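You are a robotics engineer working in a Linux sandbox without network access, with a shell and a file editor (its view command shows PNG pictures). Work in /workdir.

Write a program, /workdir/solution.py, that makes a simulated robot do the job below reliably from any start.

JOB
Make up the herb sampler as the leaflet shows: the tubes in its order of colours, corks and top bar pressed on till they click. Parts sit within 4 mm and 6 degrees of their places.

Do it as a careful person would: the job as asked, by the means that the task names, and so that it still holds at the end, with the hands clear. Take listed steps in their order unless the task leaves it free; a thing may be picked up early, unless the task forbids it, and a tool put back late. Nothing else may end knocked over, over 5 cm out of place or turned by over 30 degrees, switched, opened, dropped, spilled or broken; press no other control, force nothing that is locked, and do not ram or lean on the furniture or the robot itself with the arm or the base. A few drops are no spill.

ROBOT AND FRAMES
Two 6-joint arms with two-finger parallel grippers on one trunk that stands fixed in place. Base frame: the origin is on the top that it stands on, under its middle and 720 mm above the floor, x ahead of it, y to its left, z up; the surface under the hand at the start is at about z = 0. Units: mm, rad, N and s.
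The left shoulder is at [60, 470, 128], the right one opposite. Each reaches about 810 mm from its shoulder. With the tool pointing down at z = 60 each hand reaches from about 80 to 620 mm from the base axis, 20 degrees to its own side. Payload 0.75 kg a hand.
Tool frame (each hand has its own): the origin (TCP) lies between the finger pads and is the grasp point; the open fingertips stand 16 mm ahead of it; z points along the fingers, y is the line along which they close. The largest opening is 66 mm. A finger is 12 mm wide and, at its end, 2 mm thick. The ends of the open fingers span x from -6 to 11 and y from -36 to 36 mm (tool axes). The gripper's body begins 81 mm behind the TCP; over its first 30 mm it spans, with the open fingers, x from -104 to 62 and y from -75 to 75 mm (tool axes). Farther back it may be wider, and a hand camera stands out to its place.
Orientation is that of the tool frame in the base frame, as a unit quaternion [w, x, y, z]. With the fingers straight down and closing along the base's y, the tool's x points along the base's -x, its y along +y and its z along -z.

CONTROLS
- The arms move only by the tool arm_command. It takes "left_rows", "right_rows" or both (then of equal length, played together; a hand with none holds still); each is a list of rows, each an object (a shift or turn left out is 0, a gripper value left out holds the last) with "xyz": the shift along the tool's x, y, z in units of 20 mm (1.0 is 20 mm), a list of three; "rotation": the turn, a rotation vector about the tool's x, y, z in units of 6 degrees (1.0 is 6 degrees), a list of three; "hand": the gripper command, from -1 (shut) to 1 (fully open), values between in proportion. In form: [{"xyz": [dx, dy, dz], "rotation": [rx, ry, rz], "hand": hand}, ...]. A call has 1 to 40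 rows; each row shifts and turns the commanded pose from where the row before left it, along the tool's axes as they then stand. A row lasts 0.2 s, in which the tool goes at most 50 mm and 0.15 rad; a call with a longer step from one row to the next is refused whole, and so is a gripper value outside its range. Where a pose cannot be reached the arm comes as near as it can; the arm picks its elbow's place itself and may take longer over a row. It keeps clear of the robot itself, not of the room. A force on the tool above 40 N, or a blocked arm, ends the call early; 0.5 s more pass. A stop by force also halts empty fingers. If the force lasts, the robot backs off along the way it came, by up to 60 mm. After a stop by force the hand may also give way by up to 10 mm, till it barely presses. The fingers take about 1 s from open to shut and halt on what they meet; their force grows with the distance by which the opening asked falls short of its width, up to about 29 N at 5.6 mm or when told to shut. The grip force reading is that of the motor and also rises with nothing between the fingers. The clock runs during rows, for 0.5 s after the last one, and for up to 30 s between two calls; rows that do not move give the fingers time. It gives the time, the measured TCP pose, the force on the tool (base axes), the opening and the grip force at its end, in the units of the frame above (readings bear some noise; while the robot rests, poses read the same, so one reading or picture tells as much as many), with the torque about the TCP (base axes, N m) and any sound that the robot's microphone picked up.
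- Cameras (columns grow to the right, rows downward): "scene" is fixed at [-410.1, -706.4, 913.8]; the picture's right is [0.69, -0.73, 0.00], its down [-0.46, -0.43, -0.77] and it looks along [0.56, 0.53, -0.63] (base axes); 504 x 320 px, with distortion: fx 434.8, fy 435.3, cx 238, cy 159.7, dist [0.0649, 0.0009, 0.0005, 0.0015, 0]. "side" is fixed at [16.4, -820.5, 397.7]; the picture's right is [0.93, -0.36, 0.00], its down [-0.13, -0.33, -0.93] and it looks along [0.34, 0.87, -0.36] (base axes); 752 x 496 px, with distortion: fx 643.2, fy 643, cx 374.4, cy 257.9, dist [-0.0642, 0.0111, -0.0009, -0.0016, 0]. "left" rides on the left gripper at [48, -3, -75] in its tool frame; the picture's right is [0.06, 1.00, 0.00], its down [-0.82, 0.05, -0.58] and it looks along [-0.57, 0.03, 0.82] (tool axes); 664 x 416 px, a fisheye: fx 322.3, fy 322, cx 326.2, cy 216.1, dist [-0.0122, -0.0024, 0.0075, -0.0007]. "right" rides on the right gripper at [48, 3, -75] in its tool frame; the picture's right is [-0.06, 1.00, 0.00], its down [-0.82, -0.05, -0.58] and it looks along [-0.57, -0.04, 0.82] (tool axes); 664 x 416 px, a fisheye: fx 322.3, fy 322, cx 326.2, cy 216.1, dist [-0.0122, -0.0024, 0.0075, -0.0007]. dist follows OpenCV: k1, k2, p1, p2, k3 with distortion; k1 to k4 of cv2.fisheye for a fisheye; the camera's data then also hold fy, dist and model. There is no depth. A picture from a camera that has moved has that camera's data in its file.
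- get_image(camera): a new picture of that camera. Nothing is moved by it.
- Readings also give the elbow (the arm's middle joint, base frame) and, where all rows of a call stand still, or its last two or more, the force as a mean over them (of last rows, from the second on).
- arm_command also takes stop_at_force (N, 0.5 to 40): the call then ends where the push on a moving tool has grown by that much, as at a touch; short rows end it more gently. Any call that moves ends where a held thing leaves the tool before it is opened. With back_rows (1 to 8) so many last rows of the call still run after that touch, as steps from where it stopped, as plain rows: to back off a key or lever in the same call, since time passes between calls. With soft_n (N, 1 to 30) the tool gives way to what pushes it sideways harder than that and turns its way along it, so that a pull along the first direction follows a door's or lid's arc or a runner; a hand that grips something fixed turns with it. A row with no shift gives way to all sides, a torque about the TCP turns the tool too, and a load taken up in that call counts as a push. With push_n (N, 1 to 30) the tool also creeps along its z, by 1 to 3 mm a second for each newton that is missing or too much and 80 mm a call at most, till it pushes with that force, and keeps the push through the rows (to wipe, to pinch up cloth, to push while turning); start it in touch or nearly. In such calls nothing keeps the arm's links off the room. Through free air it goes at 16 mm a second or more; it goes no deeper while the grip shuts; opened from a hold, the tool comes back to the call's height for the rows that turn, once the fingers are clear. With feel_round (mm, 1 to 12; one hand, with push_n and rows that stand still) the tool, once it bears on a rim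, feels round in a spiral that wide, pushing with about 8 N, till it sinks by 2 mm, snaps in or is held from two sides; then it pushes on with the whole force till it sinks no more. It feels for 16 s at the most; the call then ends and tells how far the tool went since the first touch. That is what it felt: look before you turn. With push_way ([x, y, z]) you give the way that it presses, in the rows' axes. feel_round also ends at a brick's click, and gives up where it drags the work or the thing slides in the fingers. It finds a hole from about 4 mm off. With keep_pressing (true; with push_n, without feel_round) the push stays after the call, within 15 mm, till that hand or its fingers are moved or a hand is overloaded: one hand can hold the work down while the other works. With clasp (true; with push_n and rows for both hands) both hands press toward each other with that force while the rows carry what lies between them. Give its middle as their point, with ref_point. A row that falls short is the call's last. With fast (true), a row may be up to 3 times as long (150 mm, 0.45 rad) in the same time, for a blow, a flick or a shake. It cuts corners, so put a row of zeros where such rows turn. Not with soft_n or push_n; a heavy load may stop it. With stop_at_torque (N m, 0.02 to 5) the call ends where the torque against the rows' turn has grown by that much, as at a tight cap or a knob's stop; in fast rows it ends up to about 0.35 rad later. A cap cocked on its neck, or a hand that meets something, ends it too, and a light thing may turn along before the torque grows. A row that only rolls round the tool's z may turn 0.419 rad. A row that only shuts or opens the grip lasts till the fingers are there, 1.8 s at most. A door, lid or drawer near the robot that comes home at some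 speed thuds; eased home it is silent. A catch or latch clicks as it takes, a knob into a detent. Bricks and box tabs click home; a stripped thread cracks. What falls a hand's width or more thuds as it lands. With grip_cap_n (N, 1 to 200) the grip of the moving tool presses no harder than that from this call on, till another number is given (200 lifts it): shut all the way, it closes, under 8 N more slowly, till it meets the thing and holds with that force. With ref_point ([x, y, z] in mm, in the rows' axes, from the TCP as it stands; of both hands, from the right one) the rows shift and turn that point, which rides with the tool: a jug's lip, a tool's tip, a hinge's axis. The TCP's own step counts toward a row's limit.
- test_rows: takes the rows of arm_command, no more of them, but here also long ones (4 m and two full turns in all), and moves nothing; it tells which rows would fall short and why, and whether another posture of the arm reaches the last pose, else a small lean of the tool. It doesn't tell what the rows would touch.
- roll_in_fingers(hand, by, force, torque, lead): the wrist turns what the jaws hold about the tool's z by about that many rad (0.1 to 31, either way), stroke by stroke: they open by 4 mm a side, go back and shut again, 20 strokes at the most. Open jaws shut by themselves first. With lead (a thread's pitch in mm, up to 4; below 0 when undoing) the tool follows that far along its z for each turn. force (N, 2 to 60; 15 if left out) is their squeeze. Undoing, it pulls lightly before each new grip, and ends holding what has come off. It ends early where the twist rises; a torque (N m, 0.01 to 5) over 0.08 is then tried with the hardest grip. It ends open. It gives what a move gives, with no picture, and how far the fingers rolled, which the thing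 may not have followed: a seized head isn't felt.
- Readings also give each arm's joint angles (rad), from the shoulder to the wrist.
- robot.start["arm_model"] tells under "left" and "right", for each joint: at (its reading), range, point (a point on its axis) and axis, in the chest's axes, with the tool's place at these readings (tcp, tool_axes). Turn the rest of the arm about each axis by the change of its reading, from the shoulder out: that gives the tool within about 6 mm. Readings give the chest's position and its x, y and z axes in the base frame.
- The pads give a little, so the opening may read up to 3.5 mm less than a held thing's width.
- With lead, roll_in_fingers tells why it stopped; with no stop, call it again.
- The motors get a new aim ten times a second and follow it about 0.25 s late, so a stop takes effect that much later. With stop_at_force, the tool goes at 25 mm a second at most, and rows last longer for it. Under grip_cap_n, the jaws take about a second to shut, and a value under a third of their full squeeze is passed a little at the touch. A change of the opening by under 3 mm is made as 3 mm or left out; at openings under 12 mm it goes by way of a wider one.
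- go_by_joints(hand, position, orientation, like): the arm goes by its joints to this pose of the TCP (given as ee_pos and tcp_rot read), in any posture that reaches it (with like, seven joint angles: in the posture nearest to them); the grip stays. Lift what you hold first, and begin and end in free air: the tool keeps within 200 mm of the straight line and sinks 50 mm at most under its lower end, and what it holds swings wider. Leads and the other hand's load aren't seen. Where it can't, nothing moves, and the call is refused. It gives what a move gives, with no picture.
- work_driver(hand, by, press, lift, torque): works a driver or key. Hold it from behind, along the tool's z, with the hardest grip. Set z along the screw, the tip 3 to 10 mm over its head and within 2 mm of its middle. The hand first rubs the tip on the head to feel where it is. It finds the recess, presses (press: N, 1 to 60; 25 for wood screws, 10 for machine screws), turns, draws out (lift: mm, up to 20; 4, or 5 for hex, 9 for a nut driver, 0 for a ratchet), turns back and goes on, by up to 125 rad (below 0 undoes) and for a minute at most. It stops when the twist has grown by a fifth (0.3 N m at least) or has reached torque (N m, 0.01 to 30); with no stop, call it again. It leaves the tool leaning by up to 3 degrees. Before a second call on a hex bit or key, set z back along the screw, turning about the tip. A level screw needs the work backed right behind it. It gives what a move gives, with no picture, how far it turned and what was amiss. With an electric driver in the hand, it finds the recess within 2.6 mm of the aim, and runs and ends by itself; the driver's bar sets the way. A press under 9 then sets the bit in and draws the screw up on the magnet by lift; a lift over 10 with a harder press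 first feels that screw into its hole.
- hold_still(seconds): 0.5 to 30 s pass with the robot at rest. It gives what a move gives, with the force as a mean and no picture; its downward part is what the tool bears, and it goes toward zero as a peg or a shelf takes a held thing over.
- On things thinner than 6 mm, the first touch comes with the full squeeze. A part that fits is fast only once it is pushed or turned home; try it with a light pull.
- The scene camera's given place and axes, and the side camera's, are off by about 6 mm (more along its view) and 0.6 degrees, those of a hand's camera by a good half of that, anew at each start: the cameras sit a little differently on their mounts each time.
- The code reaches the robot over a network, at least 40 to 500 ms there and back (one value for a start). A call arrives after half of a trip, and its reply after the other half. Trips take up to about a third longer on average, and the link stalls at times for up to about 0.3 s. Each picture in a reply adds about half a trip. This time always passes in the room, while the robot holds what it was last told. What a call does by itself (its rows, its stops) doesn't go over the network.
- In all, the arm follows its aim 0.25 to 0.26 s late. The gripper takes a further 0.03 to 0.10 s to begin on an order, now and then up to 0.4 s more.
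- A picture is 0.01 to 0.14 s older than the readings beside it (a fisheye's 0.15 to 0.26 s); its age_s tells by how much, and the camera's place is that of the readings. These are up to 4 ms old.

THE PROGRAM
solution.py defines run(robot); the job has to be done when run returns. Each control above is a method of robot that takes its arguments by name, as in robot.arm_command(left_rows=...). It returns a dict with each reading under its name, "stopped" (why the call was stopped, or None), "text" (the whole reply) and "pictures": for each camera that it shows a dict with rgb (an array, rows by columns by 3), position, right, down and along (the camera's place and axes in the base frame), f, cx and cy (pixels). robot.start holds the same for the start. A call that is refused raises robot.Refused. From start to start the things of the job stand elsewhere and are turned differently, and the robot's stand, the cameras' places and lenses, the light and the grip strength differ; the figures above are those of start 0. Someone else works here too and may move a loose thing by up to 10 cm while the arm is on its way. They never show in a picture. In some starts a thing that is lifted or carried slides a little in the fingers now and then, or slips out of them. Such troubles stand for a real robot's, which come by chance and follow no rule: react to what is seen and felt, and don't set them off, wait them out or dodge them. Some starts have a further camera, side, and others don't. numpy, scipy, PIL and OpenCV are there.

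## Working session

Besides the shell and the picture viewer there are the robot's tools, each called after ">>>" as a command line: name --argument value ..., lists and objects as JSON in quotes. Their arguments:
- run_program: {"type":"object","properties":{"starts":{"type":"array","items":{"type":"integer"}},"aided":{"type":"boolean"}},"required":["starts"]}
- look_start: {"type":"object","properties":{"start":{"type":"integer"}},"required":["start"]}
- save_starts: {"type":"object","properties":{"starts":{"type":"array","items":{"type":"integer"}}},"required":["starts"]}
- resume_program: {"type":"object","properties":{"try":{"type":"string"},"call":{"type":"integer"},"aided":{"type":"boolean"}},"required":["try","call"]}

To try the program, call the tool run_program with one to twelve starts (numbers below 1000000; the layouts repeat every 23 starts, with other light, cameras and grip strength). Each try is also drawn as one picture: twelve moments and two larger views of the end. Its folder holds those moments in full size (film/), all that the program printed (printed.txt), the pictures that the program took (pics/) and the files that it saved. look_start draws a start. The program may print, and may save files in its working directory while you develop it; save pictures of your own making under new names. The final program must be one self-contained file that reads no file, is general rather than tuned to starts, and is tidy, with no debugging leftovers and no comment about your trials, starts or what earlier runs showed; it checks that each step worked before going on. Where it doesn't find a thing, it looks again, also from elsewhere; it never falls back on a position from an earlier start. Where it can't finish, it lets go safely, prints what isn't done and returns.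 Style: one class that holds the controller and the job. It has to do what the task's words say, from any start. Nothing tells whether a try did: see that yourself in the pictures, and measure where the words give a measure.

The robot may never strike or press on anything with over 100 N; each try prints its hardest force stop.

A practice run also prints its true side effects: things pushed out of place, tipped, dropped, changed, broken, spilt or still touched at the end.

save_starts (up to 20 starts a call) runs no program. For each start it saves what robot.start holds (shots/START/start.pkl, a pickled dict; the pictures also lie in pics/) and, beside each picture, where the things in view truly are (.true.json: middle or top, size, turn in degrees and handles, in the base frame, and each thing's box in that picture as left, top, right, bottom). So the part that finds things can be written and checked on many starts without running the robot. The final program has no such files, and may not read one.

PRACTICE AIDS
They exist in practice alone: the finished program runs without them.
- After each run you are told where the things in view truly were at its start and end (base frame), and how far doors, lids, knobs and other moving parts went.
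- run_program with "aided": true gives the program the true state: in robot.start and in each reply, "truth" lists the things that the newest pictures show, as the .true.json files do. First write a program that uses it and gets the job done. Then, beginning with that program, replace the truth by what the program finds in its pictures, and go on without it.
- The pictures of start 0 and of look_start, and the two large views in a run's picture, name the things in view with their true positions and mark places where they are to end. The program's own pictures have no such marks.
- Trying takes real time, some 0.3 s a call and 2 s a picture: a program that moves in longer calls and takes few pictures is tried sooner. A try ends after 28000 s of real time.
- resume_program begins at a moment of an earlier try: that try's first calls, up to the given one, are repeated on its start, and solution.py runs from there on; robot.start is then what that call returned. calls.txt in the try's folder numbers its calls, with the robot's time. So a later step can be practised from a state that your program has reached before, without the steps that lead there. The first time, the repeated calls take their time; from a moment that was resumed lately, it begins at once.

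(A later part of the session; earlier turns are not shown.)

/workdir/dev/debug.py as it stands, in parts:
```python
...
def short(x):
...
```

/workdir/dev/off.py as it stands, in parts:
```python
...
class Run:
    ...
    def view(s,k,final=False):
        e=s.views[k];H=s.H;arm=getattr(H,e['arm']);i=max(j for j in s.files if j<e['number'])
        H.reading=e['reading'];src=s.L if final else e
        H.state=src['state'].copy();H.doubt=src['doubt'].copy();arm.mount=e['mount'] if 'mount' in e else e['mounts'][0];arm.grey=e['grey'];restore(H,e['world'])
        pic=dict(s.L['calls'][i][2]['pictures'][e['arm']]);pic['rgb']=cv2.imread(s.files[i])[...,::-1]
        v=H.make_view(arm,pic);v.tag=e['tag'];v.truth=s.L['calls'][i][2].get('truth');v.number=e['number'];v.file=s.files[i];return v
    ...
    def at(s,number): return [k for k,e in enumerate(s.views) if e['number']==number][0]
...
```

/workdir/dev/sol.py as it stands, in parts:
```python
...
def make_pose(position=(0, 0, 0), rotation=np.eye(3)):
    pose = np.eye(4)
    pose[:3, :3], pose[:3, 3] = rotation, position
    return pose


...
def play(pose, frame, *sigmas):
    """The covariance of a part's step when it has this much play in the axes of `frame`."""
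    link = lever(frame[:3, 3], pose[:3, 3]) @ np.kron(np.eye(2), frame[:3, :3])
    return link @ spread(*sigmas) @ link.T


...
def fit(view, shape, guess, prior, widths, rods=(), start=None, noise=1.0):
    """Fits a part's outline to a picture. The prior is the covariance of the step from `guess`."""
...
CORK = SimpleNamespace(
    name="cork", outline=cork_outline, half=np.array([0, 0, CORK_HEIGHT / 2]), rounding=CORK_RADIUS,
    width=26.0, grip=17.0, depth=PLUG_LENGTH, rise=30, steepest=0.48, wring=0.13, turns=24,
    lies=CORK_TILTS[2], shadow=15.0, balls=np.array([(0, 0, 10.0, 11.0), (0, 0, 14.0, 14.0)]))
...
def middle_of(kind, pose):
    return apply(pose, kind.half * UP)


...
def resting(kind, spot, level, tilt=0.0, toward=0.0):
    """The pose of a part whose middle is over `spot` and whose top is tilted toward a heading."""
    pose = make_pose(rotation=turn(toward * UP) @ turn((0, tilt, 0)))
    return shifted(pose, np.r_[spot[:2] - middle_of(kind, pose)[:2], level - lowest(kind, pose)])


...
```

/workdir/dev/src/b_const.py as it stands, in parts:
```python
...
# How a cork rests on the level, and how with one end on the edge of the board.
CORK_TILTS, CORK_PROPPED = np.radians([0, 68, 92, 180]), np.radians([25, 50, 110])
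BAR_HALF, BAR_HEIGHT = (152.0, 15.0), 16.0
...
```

View /tmp/a.png

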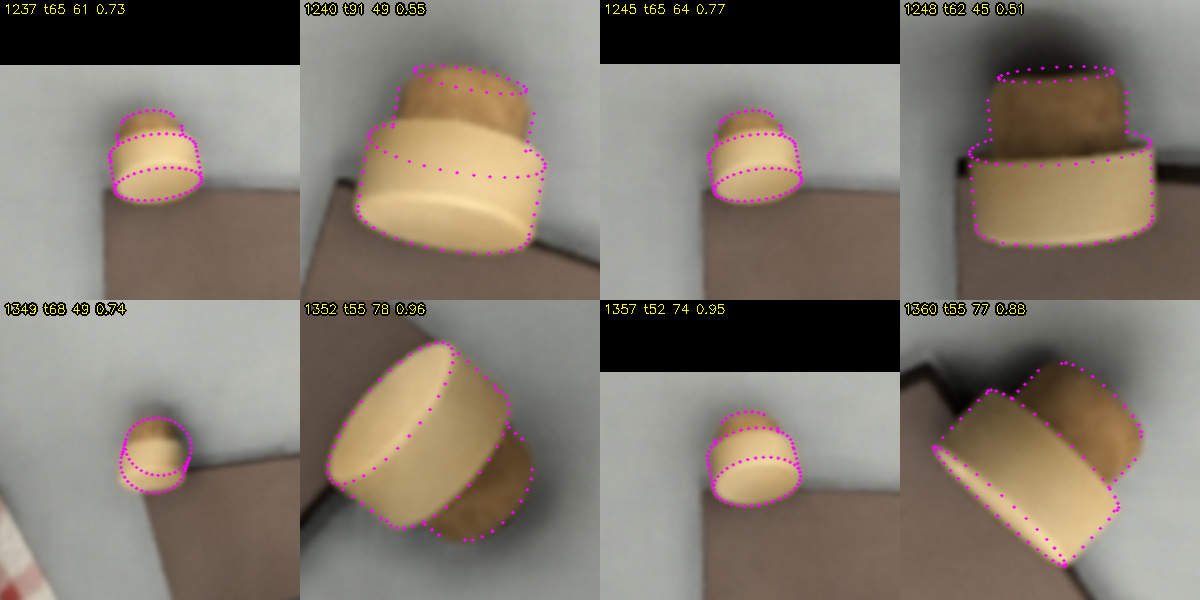

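```bash
cd /workdir/dev; sed -i 's/np.radians(\[25, 50, 110\])/np.radians([50, 110])/' src/b_const.py; ./build.sh none.py; cat > t78.py <<'E'
from off import *
R=Run('029_start87');H=R.H
c=np.array((272,-317,14.))
for n in (1237,1240,1245,1248,1349,1352,1357,1360):
    v=R.view(R.at(n));out=[]
    for widths in ((7,5,3,2),(12,8,5,3,2)):
      for c in (np.array((272,-317,14.)),np.array((276,-317,14.))):
        fits=[]
        for toward in np.radians(np.arange(0,360,20)):
            guess=resting(CORK,c,3,np.radians(50),toward);prior=play(guess,make_pose(middle_of(CORK,guess)),5,5,4,.1,.1,.3)
            fits.append(fit(v,cork_outline,guess,prior,widths))
        f=max(fits,key=merit);out.append('%.2f %s'%(f.share,short(SimpleNamespace(kind=CORK,pose=f.pose))[5:]))
    print(n,*out)
E
python3 t78.py
```

```text
1237 0.88 [272.5, -317.0, 13.0] t52) 0.81 [272.5, -316.7, 13.6] t56) 0.92 [272.4, -316.7, 12.9] t52) 0.91 [272.5, -316.7, 10.9] t52)
1240 0.84 [272.9, -316.1, 12.0] t56) 0.51 [275.5, -316.1, 19.6] t53) 0.83 [272.9, -316.1, 12.2] t56) 0.82 [272.8, -316.1, 12.4] t56)
1245 0.87 [272.7, -317.0, 13.3] t52) 0.78 [272.7, -316.8, 14.2] t55) 0.86 [272.7, -317.0, 13.6] t51) 0.88 [272.8, -316.9, 11.5] t53)
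1248 0.85 [271.8, -315.8, 14.3] t56) 0.40 [279.4, -318.2, 13.8] t52) 0.90 [271.9, -315.7, 14.2] t55) 0.91 [272.1, -315.7, 14.0] t55)
1349 0.82 [272.5, -316.9, 13.4] t55) 0.82 [272.7, -317.7, 12.5] t55) 0.81 [272.6, -317.2, 13.1] t55) 0.79 [272.5, -317.3, 13.7] t56)
1352 0.96 [273.4, -316.2, 11.7] t55) 0.69 [273.3, -316.0, 13.9] t53) 0.96 [273.4, -316.2, 11.8] t55) 0.95 [273.4, -316.2, 11.7] t55)
1357 0.94 [272.7, -317.1, 12.2] t53) 0.87 [272.7, -317.1, 12.8] t55) 0.95 [272.7, -317.3, 13.2] t52) 0.92 [272.7, -317.1, 11.3] t54)
1360 0.88 [272.9, -315.7, 12.5] t55) 0.63 [272.6, -317.7, 15.5] t52) 0.88 [272.9, -315.7, 12.5] t55) 0.88 [272.9, -315.7, 12.5] t55)
```

```bash
cd /workdir; ls dev/src; wc -l dev/src/*; cat dev/build.sh
```

```text
a_head.py
b_const.py
c_geom.py
d_ctrl.py
e_see.py
f_find.py
g_plan.py
h_job.py
z_end.py
   15 dev/src/a_head.py
   78 dev/src/b_const.py
  487 dev/src/c_geom.py
  189 dev/src/d_ctrl.py
  177 dev/src/e_see.py
  255 dev/src/f_find.py
  160 dev/src/g_plan.py
  417 dev/src/h_job.py
    3 dev/src/z_end.py
 1781 total
#!/bin/bash
# build.sh [experiment.py]: sol.py = the clean program; solution.py = sol.py + debug + experiment
cd /workdir/dev; cat src/*.py > sol.py
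if [ -n "$1" ]; then cat sol.py debug.py $1 > ../solution.py; else cp sol.py ../solution.py; fi
python3 -m py_compile ../solution.py
```

```bash
cd /workdir/dev; cat src/a_head.py src/b_const.py src/c_geom.py
```

```text
"""Makes up the herb sampler: six tubes in the leaflet's order, six corks, the top bar.

The hand cameras do all the measuring. Outlines of the known parts are fitted to the edges in
their pictures, and every sighting of the stand also calibrates the arm that took it.
Lengths are in mm and angles in rad; a pose is a 4 x 4 matrix in the base frame.
"""
from itertools import chain, product
from types import SimpleNamespace

import cv2
import numpy as np
from scipy import ndimage
from scipy.optimize import linear_sum_assignment
from scipy.spatial.transform import Rotation


# The kit. Each part has its origin in the middle of its underside and its z upward.
STAND_HALF, STAND_FOOT, STAND_TOP = (152.0, 40.0), 2.5, 40.0
STAND_PLAY = np.diag(np.square([0.5, 0.5, 0.7, 0.0025, 0.0025, 0.002]))
HOLES, HOLE_RADIUS, HOLE_FLOOR = 42.0 * (np.arange(6) - 2.5), 12.6, 10.0
POST_X, POST_RADIUS, POST_TOP = 138.0, 7.0, 134.0
PEG_RADIUS, PEG_TOP = 4.0, 146.0
TUBE_LENGTH, TUBE_BORE, HERB_TOP = 110.0, 10.7, 97.0
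SLEEVE, SLEEVE_RADIUS = (44.0, 84.0), 12.7
PLUG_LENGTH, PLUG_RADIUS, PLUG_END = 11.0, 10.1, 8.35
CORK_HEIGHT, CORK_RADIUS = 22.8, 13.45
CORK_SEAT = HOLE_FLOOR + TUBE_LENGTH - PLUG_LENGTH
# How a cork rests on the level, and how with one end on the edge of the board.
CORK_TILTS, CORK_PROPPED = np.radians([0, 68, 92, 180]), np.radians([50, 110])
BAR_HALF, BAR_HEIGHT = (152.0, 15.0), 16.0
TRAY_FLOOR, BLOCK_HALF = 6.0, np.array([85.0, 55.0, 13.0])
# How a fallen tube may rest: on what level, with what tilt and toward where.
TUBE_RESTS = [(z, 0, 0) for z in (0, TRAY_FLOOR, HOLE_FLOOR, 2 * BLOCK_HALF[2], STAND_TOP)]
TUBE_RESTS += product((0, 2 * BLOCK_HALF[2], STAND_TOP), [np.pi / 2], np.radians(np.arange(0, 360, 12)))
TUBE_RESTS += product([TRAY_FLOOR], np.radians([25, 45, 70, 112]), np.radians(np.arange(0, 360, 15)))
TABLE = (30, -540), (550, 1140)
# The leaflet leans away along its x. LEAFLET_ROW are the first and last sleeve of its finished picture.
LEAFLET_LENGTH, LEAFLET_WIDTH, LEAFLET_SLOPE = 328.0, 420.0, np.radians(54)
LEAFLET_ROW = np.array([(48.0, 65.0, 66.0), (40.0, -20.0, 55.0)])

# The robot.
JOINTS = [0, 1, 3, 4, 5, 6]
FINE_JOINTS = [1, 3, 4, 5]
STIFFNESS = np.array([43.0, 265.0, 227.0, 10.0, 37.0, 10.4]) * 1000
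SURPLUS = 0.01
WRIST_REACH, ELBOW_FOLD = 596.0, 2.8
FULL_OPENING = 66.0
PAD, TIP = np.array([3.5, 0.0, 10.5]), np.array([7.0, 0.0, 15.8])
CAMERA, CLEAR_SIGHT = np.array([48.0, 0.0, -75.0]), np.array([-0.24, 0.0, 0.97])
FINGER_EDGES = (((12.6, 10.6, -4.2), (8.4, 2.4, 15.8), 14),
                ((8.4, 0.0, 15.8), (-1.2, 0.0, 15.8), 6),
                ((-1.2, 0.0, 15.8), (-16.0, 4.1, -24.2), 20))
FINGER_BORDER = np.array([(-40, 11, -72), (-16, 4.1, -24.2), (-1.2, 0, 15.8), (8.4, 0, 15.8),
                          (8.4, 2.4, 15.8), (15, 16, -17), (21, 20, -30), (22, 60, -32), (22, 200, -32)])
# Balls (x, y, z, radius) that fill a shut finger, and the rest of the hand.
FINGER_BALLS = np.array([(1, 1.5, 14, 2.2), (6.5, 1.5, 14, 2.2), (-1, 3.5, 6, 3.5), (8, 3.5, 6, 3.5),
                         (-3, 6.5, -5, 5), (9.5, 6.5, -5, 5), (-6, 10.5, -18, 7), (12.5, 10.5, -18, 7),
                         (-8, 15, -33, 9.5), (17, 15, -33, 9.5), (-9, 17, -50, 10.5), (8, 17, -50, 10.5),
                         (26, 17, -50, 10.5), (-3, 17, -66, 10), (18, 17, -66, 10)])
HAND_BALLS = np.array([(x, y, -88, 15) for x in (-10, 17) for y in np.linspace(-62, 62, 9)]
                      + [(46, 0, -81, 16), (-45, 0, -112, 20), (-86, 6, -109, 20), (-86, -6, -109, 20),
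                         (-75, 0, -135, 25), (0, 0, -135, 40), (0, 0, -190, 45)])
POLE = (60.0, 0.0), 42.0
BODY_MARGIN, CLUTTER_HEIGHT = 8.0, 38.0
# Grips to choose from; how much wider than a part the fingers open, and how far it is first lifted.
LEANS, ROLLS = np.radians([-48, -42, -34, -22, -10, 0, 10, 18, 26, 34, 42, 50]), np.radians([0, -7, 7, -13, 13])
TAKE, LET_GO, LIFT = 19.0, 13.0, 36.0
STEEPEST = 0.95
PRESSES = (5, 10, 14, 18, 21, 24, 26, 28)
# Where the left hand looks from: x, y, z, facing and lean (degrees). The right hand's are mirrored.
PARKING = (290, 370, 240, 0, 0)
STAND_VIEWS = ((250, 90, 250, 0, 0), (310, 150, 220, -50, 0), (200, 50, 200, -10, 15), (250, 250, 240, -10, 0))
LEAFLET_VIEWS = ((370, 60, 200, 0, 40), (250, 90, 250, 0, 0), (370, 190, 200, 0, 40),
                 (320, 10, 200, -15, 35), (330, 300, 200, -10, 35))
TABLE_VIEWS = ((310, 330, 250, 0, 0), (250, 350, 230, 0, 15), (380, 210, 220, 0, 0), (300, 440, 230, -40, 10),
               (380, 350, 220, -20, 0), (260, 230, 230, 30, 10), (310, 150, 220, -50, 0), (250, 90, 250, 0, 0),
               (370, 40, 210, -10, 22), (190, 230, 230, -30, 0), (190, 90, 230, -70, 0), (430, 150, 210, -80, 10))
# The same in the stand's frame, for watching the top bar.
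BAR_VIEWS = ((150, 65, 235, 0, 22), (180, 70, 235, -12, 24), (210, 75, 240, -25, 25), (200, 110, 230, -20, 32))
# Looks at the stand: at which of its x, with what facing and lean, and from how far.
GAZES = ((40, 0, 3, 260), (0, -15, 25, 280), (60, -50, 5, 250), (90, 25, 15, 240), (110, -25, 30, 260),
         (30, -75, 15, 250), (100, -35, 12, 240), (130, 0, 22, 250), (140, -60, 25, 260), (70, -5, 35, 300))
UP = np.array([0.0, 0.0, 1.0])


class Trouble(Exception):
    """A step did not work."""


class NoWay(Trouble):
    """A hand cannot get to a pose; it has not moved."""


# ---------------------------------------------------------------- poses

def unit(v):
    return v / (np.linalg.norm(v, axis=-1, keepdims=True) + 1e-12)


def turn(vector):
    return cv2.Rodrigues(np.array(vector, float))[0]


def make_pose(position=(0, 0, 0), rotation=np.eye(3)):
    pose = np.eye(4)
    pose[:3, :3], pose[:3, 3] = rotation, position
    return pose


def level_pose(x, y, z, yaw=0.0):
    return make_pose((x, y, z), turn(yaw * UP))


def inverse(pose):
    return make_pose(-pose[:3, :3].T @ pose[:3, 3], pose[:3, :3].T)


def apply(pose, points):
    return np.asarray(points, float) @ pose[:3, :3].T + pose[:3, 3]


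def nudge(pose, step):
    """The pose shifted by step[:3] and turned about its origin by step[3:], in outer axes."""
    return make_pose(pose[:3, 3] + step[:3], turn(step[3:]) @ pose[:3, :3])


def shifted(pose, shift):
    return make_pose(pose[:3, 3] + shift, pose[:3, :3])


def gap(to, start):
    """The step with which nudge takes one pose to another."""
    rotation = Rotation.from_matrix(to[:3, :3] @ start[:3, :3].T).as_rotvec()
    return np.r_[to[:3, 3] - start[:3, 3], rotation]


def heading(vector):
    return float(np.arctan2(vector[1], vector[0]))


def direction(angle):
    return np.array([np.cos(angle), np.sin(angle), 0.0])


def wrapped(angle):
    return (angle + np.pi) % (2 * np.pi) - np.pi


def tool_axes(facing, lean=0.0, roll=0.0):
    """Fingers down, the camera looking toward `facing`, the fingertips leant that way by `lean`."""
    flip = np.diag([-1.0, 1.0, -1.0])
    return turn(facing * UP) @ turn((roll, 0, 0)) @ turn((0, -lean, 0)) @ flip


def spread(*sigmas):
    return np.diag(np.square(np.array(sigmas, float)))


def lever(origin, point):
    """Turns a step about `origin` into the same step about `point`."""
    return np.block([[np.eye(3), np.cross(np.eye(3), point - origin).T], [np.zeros((3, 3)), np.eye(3)]])


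def play(pose, frame, *sigmas):
    """The covariance of a part's step when it has this much play in the axes of `frame`."""
    link = lever(frame[:3, 3], pose[:3, 3]) @ np.kron(np.eye(2), frame[:3, :3])
    return link @ spread(*sigmas) @ link.T


def distance_to(points, solids):
    """From each point to the nearest solid: (pose of its middle, half sizes, rounding of its sides)."""
    nearest, columns = np.inf, np.reshape(points, (-1, 3)).T.copy()
    for pose, half, rounding in solids:
        x, y, z = abs(pose[:3, :3].T @ (columns - pose[:3, 3:])) - half[:, None]
        side = np.sqrt(x.clip(0) ** 2 + y.clip(0) ** 2) - rounding + np.maximum(x, y).clip(None, 0)
        outside = np.sqrt(side.clip(0) ** 2 + z.clip(0) ** 2)
        nearest = np.minimum(nearest, outside + np.maximum(side, z).clip(None, 0))
    return np.broadcast_to(nearest, columns.shape[1:]).reshape(points.shape[:-1]).copy()


# ---------------------------------------------------------------- arm kinematics

def forward(arm, q):
    """The tool's pose at these joint angles, and its Jacobian."""
    rotation, offset, axes, points = np.eye(3), np.zeros(3), [], []
    for axis, point, angle in zip(arm.axes, arm.points, q - arm.at):
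        axes.append(rotation @ axis)
        points.append(rotation @ point + offset)
        rotation = rotation @ turn(axis * angle)
        offset = points[-1] - rotation @ point
    pose = make_pose(offset, rotation) @ arm.tool
    return pose, np.c_[np.cross(axes, pose[:3, 3] - points), axes].T


def stretch(arm, pose):
    """How far the wrist is from the shoulder."""
    return np.linalg.norm(apply(pose, arm.wrist) - arm.points[1])


def twist(arm, pose):
    """How far the hand faces to the left of the line from the shoulder."""
    return wrapped(heading(pose[:3, 1]) - np.pi / 2 - heading(pose[:3, 3] - arm.points[1]))


def lean_of(pose):
    return float(np.arctan2(-pose[2, 0], -pose[2, 2]))


def backed(pose, distance):
    return shifted(pose, -distance * pose[:3, 2])


def lookout(arm, place):
    x, y, z, facing, lean = place
    return make_pose((x, arm.side * y, z), tool_axes(arm.side * np.radians(facing), np.radians(lean)))


def gaze(arm, point, facing, lean, distance):
    """The tool pose whose camera sees a point clear of the fingers; degrees, mirrored for the right hand."""
    axes = tool_axes(arm.side * np.radians(facing), np.radians(lean))
    return make_pose(point - axes @ (CAMERA + distance * CLEAR_SIGHT), axes)


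def trace(arm, start, goal, speed, ease=True):
    """The poses of a straight move, `speed` mm apart at the most, that starts and ends gently."""
    swing = wrapped(heading(goal[:3, 3] - arm.points[1]) - heading(start[:3, 3] - arm.points[1]))
    yaw = twist(arm, goal) - twist(arm, start) + swing
    step = gap(make_pose(goal[:3, 3], turn(-yaw * UP) @ goal[:3, :3]), start)
    length = max(np.linalg.norm(step[:3]) / speed, (np.linalg.norm(step[3:]) + abs(yaw)) / min(0.125, speed / 120))
    rows = np.arange(int(length + (3.2 if ease else 1)))
    paces = np.minimum(1, np.minimum((rows + 1) / 2, 0.15 * 2.4 ** np.minimum(rows[::-1], 3))) ** ease
    return [nudge(nudge(start, part * step), np.r_[0, 0, 0, 0, 0, part * yaw])
            for part in np.cumsum(paces) / paces.sum()]


def follow(arm, poses, q=None, reserve=0.1):
    """Joint angles along a chain of poses, or None.

    The reserve keeps the wrist bent by so much, and the forearm clear of the pole between the arms.
    """
    if q is None:
        q = arm.at.copy()
        q[0] += arm.axes[0, 2] * (heading(poses[0][:3, 3] - arm.points[1]) - heading(arm.tool[:3, 3] - arm.points[1]))
        q[5] += arm.axes[5, 2] * (twist(arm, poses[0]) - twist(arm, arm.tool))
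    angles = []
    for pose in poses:
        x, y, _ = apply(pose, arm.wrist) - (*POLE[0], 0)
        if stretch(arm, pose) > WRIST_REACH + 4 or arm.side * y < 0 and x < 250 * reserve:
            return None
        q = solve_joints(arm, pose, q)
        if q is None or (q < arm.limits[0] + 0.08).any() or (q > arm.limits[1] - 0.08).any() or q[4] < reserve:
            return None
        angles.append(q)
    return angles


def solve_joints(arm, pose, q):
    """The joint angles next to q that give this pose, or None."""
    q = np.array(q, float)
    for _ in range(40):
        here, jacobian = forward(arm, q)
        step = np.linalg.lstsq(jacobian, gap(pose, here), rcond=None)[0]
        q += step / max(1.0, abs(step).max() / 0.3)
        if abs(step).max() < 2e-3:
            return q
    return None


def friction_band(arm, pose):
    """Middle and half width of the lead that each joint's aim needs before the joint slides."""
    radius = np.linalg.norm(apply(pose, 0.7 * arm.wrist)[:2] - arm.points[1][:2])
    middle = np.array([0.0, -0.048 * radius, -5.5, 0.0, 1.0, 0.0])
    half = np.array([3.0, 7.0 + 0.019 * radius, 6.5, 2.5, 4.0, 3.0])
    return middle / 1000, half / 1000


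# ---------------------------------------------------------------- pictures

def project(lens, points):
    """Pixels of points in a fisheye camera's frame."""
    radius = np.hypot(points[..., 0], points[..., 1]) + 1e-9
    angle = np.arctan2(radius, points[..., 2])
    scale = angle * np.polyval(lens.bend, angle * angle) / radius
    return lens.centre + lens.focal * points[..., :2] * scale[..., None]


def pixels_of(view, points):
    return project(view.lens, apply(inverse(view.pose), points))


def rays_of(view, pixels):
    """Unit directions, in the base frame, in which these pixels look."""
    flat = (np.atleast_2d(pixels) - view.lens.centre) / view.lens.focal
    angle = bent = np.linalg.norm(flat, axis=1)
    for _ in range(6):
        angle = bent / np.polyval(view.lens.bend, angle * angle)
    return np.c_[np.sin(angle)[:, None] * unit(flat), np.cos(angle)] @ view.pose[:3, :3].T


def on_level(view, pixels, z):
    rays, eye = rays_of(view, pixels), view.pose[:3, 3]
    return eye + rays * ((z - eye[2]) / np.minimum(rays[:, 2], -1e-3))[:, None]


def sample(image, pixels):
    grid = pixels.reshape(len(pixels), -1, 2).astype(np.float32)
    values = cv2.remap(image, grid, None, cv2.INTER_LINEAR)
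    return values.reshape(pixels.shape[:-1] + image.shape[2:])


def top_view(view, z, corner, size, cell):
    """Grid points on the level z and the pixels that show them."""
    x, y = np.meshgrid(*(c + np.arange(0, s, cell) for c, s in zip(corner, size)), indexing="ij")
    points = np.dstack([x, y, np.full_like(x, z, dtype=float)])
    return points, pixels_of(view, points)


def behind(points, eye, rods):
    """Which points are hidden from the eye by one of the rods (end, end, radius)."""
    hidden, sight = np.zeros(len(points), bool), points - eye
    for start, end, radius in rods:
        axis, offset = end - start, start - eye
        along = np.full(len(points), 0.5)
        for _ in range(4):
            part = ((offset + along[:, None] * axis) * sight).sum(1) / (sight * sight).sum(1)
            nearest = np.clip(part, 0, 1)[:, None] * sight - offset
            along = np.clip(nearest @ axis / (axis @ axis), 0, 1)
        hidden |= np.linalg.norm(nearest - along[:, None] * axis, axis=1) < radius
    return hidden


# ---------------------------------------------------------------- outlines
# An outline is an array of rows (point, tangent) in the frame of its part, as seen from `eye`.

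def line(start, end, count):
    start, end = np.array(start, float), np.array(end, float)
    steps = (np.arange(count)[:, None] + 0.5) / count
    return np.c_[start + steps * (end - start), np.tile(unit(end - start), (count, 1))]


def ring(centre, radius, count):
    angles = 2 * np.pi * np.arange(count) / count
    cos, sin, zero = np.cos(angles), np.sin(angles), np.zeros(count)
    return np.c_[centre + radius * np.c_[cos, sin, zero], -sin, cos, zero]


def arc(middle, z, radius, span, count):
    """Part of a level ring about the z axis, `span` to either side of the heading `middle`."""
    angles = middle + np.linspace(-span, span, count)
    cos, sin, zero = np.cos(angles), np.sin(angles), np.zeros(count)
    return np.c_[radius * cos, radius * sin, zero + z, -sin, cos, zero]


def flanks(eye, x, low, high, count):
    """The two sides of an upright cone at (x, 0); low and high are each (z, radius)."""
    to_eye = eye[:2] - (x, 0)
    radius = low[1] + (high[1] - low[1]) * (eye[2] - low[0]) / (high[0] - low[0])
    if np.linalg.norm(to_eye) < 1.15 * abs(radius):
        return np.zeros((0, 6))
    half = np.arccos(radius / np.linalg.norm(to_eye))
    sides = [direction(heading(to_eye) + sign * half) for sign in (1, -1)]
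    return np.vstack([line((x, 0, low[0]) + low[1] * side, (x, 0, high[0]) + high[1] * side, count)
                      for side in sides])


def box_outline(eye, half, bottom, top, spacing):
    corners = np.array([(1, -1), (1, 1), (-1, 1), (-1, -1), (1, -1)]) * half
    edges = []
    for start, end in zip(corners, corners[1:]):
        count = max(4, int(np.linalg.norm(end - start) / spacing))
        edges.append(line((*start, top), (*end, top), count))
        middle = (start + end) / 2
        if unit(middle) @ unit(eye - (*middle, top))[:2] > 0.3:
            edges.append(line((*start, bottom), (*end, bottom), count // 2))
    return np.vstack(edges)


def stand_outline(eye):
    parts = [box_outline(eye, STAND_HALF, STAND_FOOT, STAND_TOP, 7)]
    parts += [ring((x, 0, STAND_TOP), HOLE_RADIUS, 20) for x in HOLES]
    for x in (-POST_X, POST_X):
        parts.append(flanks(eye, x, (STAND_TOP + 6, POST_RADIUS), (POST_TOP - 4, POST_RADIUS), 12))
        parts.append(flanks(eye, x, (POST_TOP + 4, PEG_RADIUS), (PEG_TOP - 2, PEG_RADIUS), 3))
    return np.vstack(parts)


def tube_outline(eye):
    near, (low, high) = heading(eye), SLEEVE
    return np.vstack([flanks(eye, 0, (low + 2, SLEEVE_RADIUS), (high - 2, SLEEVE_RADIUS), 14),
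                      arc(near, low, SLEEVE_RADIUS, 1.2, 16), arc(near, high, SLEEVE_RADIUS, 1.2, 16),
                      arc(near, TUBE_LENGTH, TUBE_BORE, 0.9, 12)])


def cork_outline(eye):
    outline = np.vstack([
        ring((0, 0, 0), PLUG_END, 24), flanks(eye, 0, (2.5, PLUG_RADIUS), (10, PLUG_RADIUS), 5),
        ring((0, 0, PLUG_LENGTH), CORK_RADIUS, 36), ring((0, 0, CORK_HEIGHT), CORK_RADIUS, 36),
        flanks(eye, 0, (PLUG_LENGTH + 1, CORK_RADIUS), (CORK_HEIGHT - 1, CORK_RADIUS), 5)])
    sight = outline[:, None, :3] + unit(eye - outline[:, :3])[:, None] * np.arange(1, 26)[:, None]
    radius = np.interp(sight[..., 2], [0, 2, PLUG_LENGTH, PLUG_LENGTH + 0.01, CORK_HEIGHT],
                       [PLUG_END, PLUG_RADIUS, PLUG_RADIUS, CORK_RADIUS, CORK_RADIUS], 0, 0)
    return outline[(np.hypot(sight[..., 0], sight[..., 1]) > radius - 0.3).all(1)]


def bar_outline(eye):
    ends = [line((x, -13, BAR_HEIGHT), (x, 13, BAR_HEIGHT), 6) for x in (-BAR_HALF[0], BAR_HALF[0])]
    holes = [ring((x, 0, BAR_HEIGHT), PEG_RADIUS, 12) for x in (-POST_X, POST_X)]
    return np.vstack([box_outline(eye, BAR_HALF, 0.5, BAR_HEIGHT, 6), *ends, *holes])


def finger_outline(opening):
    edges = []
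    for side in (1, -1):
        for *ends, count in FINGER_EDGES:
            start, end = ((np.array(ends) + (0, opening / 2, 0)) * (1, side, 1))[::side]
            edges.append(line(start + 0.1 * (end - start), end - 0.1 * (end - start), count))
    return np.vstack(edges)


def in_picture(view, pose, outline):
    """The outline's points in the camera's frame, their pixels and the normals there."""
    to_camera = inverse(view.pose) @ pose
    points = apply(to_camera, outline[:, :3])
    pixels = project(view.lens, points)
    along = unit(project(view.lens, points + 0.1 * outline[:, 3:] @ to_camera[:3, :3].T) - pixels)
    return points, pixels, along[:, ::-1] * (1, -1)


def find_edges(view, pixels, normals, width):
    """Along each normal, the offset of the most likely edge and whether there is one."""
    offsets = np.arange(-width - 1, width + 1.01, 0.5)
    spots = pixels[:, None] + offsets[:, None] * normals[:, None]
    along = (normals[:, ::-1] * (1, -1))[:, None]
    profile = sum(sample(view.smooth, spots + k * along) for k in (-1, 0, 1)) / 3
    slope = np.linalg.norm(profile[:, 2:] - profile[:, :-2], axis=2)
    before, at, after = slope[:, :-2], slope[:, 1:-1], slope[:, 2:]
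    offsets = offsets[2:-2]
    ridges = (at >= before) & (at >= after) & (at > view.grain)
    score = np.sqrt(at) * ridges * np.exp(-0.5 * (offsets / (0.9 * width)) ** 2)
    best = np.arange(len(pixels)), score.argmax(1)
    curve = np.minimum(before[best] - 2 * at[best] + after[best], -1e-9)
    return offsets[best[1]] + 0.25 * (before[best] - after[best]) / curve, score[best] > 0


def fit(view, shape, guess, prior, widths, rods=(), start=None, noise=1.0):
    """Fits a part's outline to a picture. The prior is the covariance of the step from `guess`."""
    pose, stiffness = guess if start is None else start, np.linalg.inv(prior)
    eye, axes = view.pose[:3, 3], view.pose[:3, :3]
    result = SimpleNamespace(pose=guess, doubt=prior, hits=0, share=0.0)
    for width in widths:
        outline = shape(apply(inverse(pose), eye))
        _, pixels, normals = in_picture(view, pose, outline)
        seen = sample(view.clear, pixels) > 0.9
        seen &= ~behind(apply(pose, outline[:, :3]), eye, rods)
        if seen.sum() < 8:
            return result
        outline, pixels, normals = outline[seen], pixels[seen], normals[seen]
        offsets, found = find_edges(view, pixels, normals, width)
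        edges = pixels + offsets[:, None] * normals
        for _ in range(3):
            points, pixels, _ = in_picture(view, pose, outline)
            misses = ((edges - pixels) * normals).sum(1)
            moved = project(view.lens, points + 0.01 * axes[:, None]) - pixels
            slopes = (moved * normals).sum(2).T / 0.01
            slopes = np.c_[slopes, np.cross(outline[:, :3] @ pose[:3, :3].T, slopes)]
            weights = found / (1 + (misses / max(0.5, width / 4)) ** 2) / noise ** 2
            doubt = np.linalg.inv(slopes.T * weights @ slopes + stiffness)
            pose = nudge(pose, doubt @ (slopes.T * weights @ misses - stiffness @ gap(pose, guess)))
    hits = int((found & (abs(misses) < 0.9)).sum())
    return SimpleNamespace(pose=pose, doubt=doubt, hits=hits, share=hits / len(found))


def merit(found):
    """How good a cork's fit is. One on its head also fits as a lower one that stands upright, so it counts more."""
    return found.share * min(found.hits, 40) * (1.2 if tilt_of(found.pose) > 3 and found.share > 0.8 else 1)


def best_placing(evidence, patches, yaws, cell):
    """Where on a top view a pattern of patches (x, y, half sizes, weight) collects most evidence."""
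    reach = int(max(np.hypot(abs(x) + a, abs(y) + b) for x, y, a, b, _ in patches) / cell) + 1
    grid = cell * np.mgrid[-reach:reach + 1, -reach:reach + 1]
    best = (-np.inf,)
    for yaw in yaws:
        u, v = np.tensordot(turn(-yaw * UP)[:2, :2], grid, 1)
        pattern = np.zeros(u.shape, np.float32)
        for x, y, a, b, weight in patches:
            pattern[(abs(u - x) <= a) & (abs(v - y) <= b)] = weight
        score = cv2.filter2D(evidence, -1, pattern, borderType=cv2.BORDER_CONSTANT)
        index = np.unravel_index(score.argmax(), score.shape)
        best = max(best, (score[index] / abs(pattern).sum(), index, yaw))
    return best


def peaks(score, size, least, most):
    """Indices of the highest local maxima."""
    found = np.argwhere((score == ndimage.maximum_filter(score, size)) & (score > least))
    return sorted(map(tuple, found), key=lambda index: -score[index])[:most]


def hue_gap(one, other):
    return abs(wrapped(heading(one) - heading(other)))


# ---------------------------------------------------------------- the loose parts
# width: what the gripper reads on it; grip: the height at which it is held; depth: how far it goes in;
# rise: how high over its seat it is brought; steepest: the hand's greatest lean there; wring: how far it
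# may be twisted to ease it in; turns: in how many ways round it fits; lies: its tilt on its side;
# shadow, balls: its bulk.

TUBE = SimpleNamespace(
    name="tube", outline=tube_outline, half=np.array([0, 0, TUBE_LENGTH / 2]), rounding=SLEEVE_RADIUS,
    width=24.0, grip=98.0, depth=STAND_TOP - HOLE_FLOOR, rise=52, steepest=0.8, wring=0.1, turns=24,
    lies=np.pi / 2, shadow=14.5, balls=np.array([(0, 0, z, SLEEVE_RADIUS) for z in range(10, 101, 15)]))
CORK = SimpleNamespace(
    name="cork", outline=cork_outline, half=np.array([0, 0, CORK_HEIGHT / 2]), rounding=CORK_RADIUS,
    width=26.0, grip=17.0, depth=PLUG_LENGTH, rise=30, steepest=0.48, wring=0.13, turns=24,
    lies=CORK_TILTS[2], shadow=15.0, balls=np.array([(0, 0, 10.0, 11.0), (0, 0, 14.0, 14.0)]))
BAR = SimpleNamespace(
    name="top bar", outline=bar_outline, half=np.array([*BAR_HALF, BAR_HEIGHT / 2]), rounding=0.0,
    width=29.0, grip=10.0, depth=PEG_TOP - POST_TOP, rise=30, steepest=0.5, wring=0.02, turns=2,
    shadow=18.0, balls=np.array([(x, y, 8, 8) for x in range(-144, 145, 12) for y in (-7, 7)]))


def make_place(kind, name, x, z, colour=None):
    """A place in the stand's frame. It is filled once its part is in it, and done once that is checked."""
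    return SimpleNamespace(kind=kind, name=name, seat=level_pose(x, 0, z), colour=colour,
                           filled=False, presses=0, done=False)


def middle_of(kind, pose):
    return apply(pose, kind.half * UP)


def tilt_of(pose):
    return float(np.arccos(np.clip(pose[2, 2], -1, 1)))


def leaning(pose):
    """Whether a tube neither stands nor lies."""
    return 0.15 < abs(pose[2, 2]) < 0.98


def lowest(kind, pose):
    """The height of the lowest point of a tube or cork."""
    rims = ((0, PLUG_END), (PLUG_LENGTH, CORK_RADIUS)) if kind is CORK else ((0, kind.rounding),)
    return min(apply(pose, z * UP)[2] - radius * np.sin(tilt_of(pose))
               for z, radius in (*rims, (2 * kind.half[2], kind.rounding)))


def resting(kind, spot, level, tilt=0.0, toward=0.0):
    """The pose of a part whose middle is over `spot` and whose top is tilted toward a heading."""
    pose = make_pose(rotation=turn(toward * UP) @ turn((0, tilt, 0)))
    return shifted(pose, np.r_[spot[:2] - middle_of(kind, pose)[:2], level - lowest(kind, pose)])


def solid_of(kind, pose):
    return pose @ make_pose(kind.half * UP), kind.half, kind.rounding


def spins(pose, count=24):
    """A pose and the same turned about its own z, in equal steps."""
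    return [pose @ level_pose(0, 0, 0, 2 * np.pi * k / count) for k in range(count)]


def hand_balls(opening):
    finger = FINGER_BALLS + (0, opening / 2, 0, 0)
    return np.vstack([finger, finger * (1, -1, 1, 1), HAND_BALLS])


def room(poses, balls, solids, margin):
    """For each tool pose, the least distance from the balls to the solids and, but for fingers, the table.

    The body of the hand strays farther than the fingers do, so a margin is taken off its distance.
    """
    poses, fingers = np.array(poses), 2 * len(FINGER_BALLS)
    points = balls[:, :3] @ poses[..., :3, :3].swapaxes(-1, -2) + poses[..., None, :3, 3]
    distances = distance_to(points, solids)
    distances[..., fingers:fingers + len(HAND_BALLS)] -= margin
    distances[..., fingers:] = np.minimum(distances[..., fingers:], points[..., fingers:, 2] - TRAY_FLOOR)
    return (distances - balls[:, 3]).min(-1)
```

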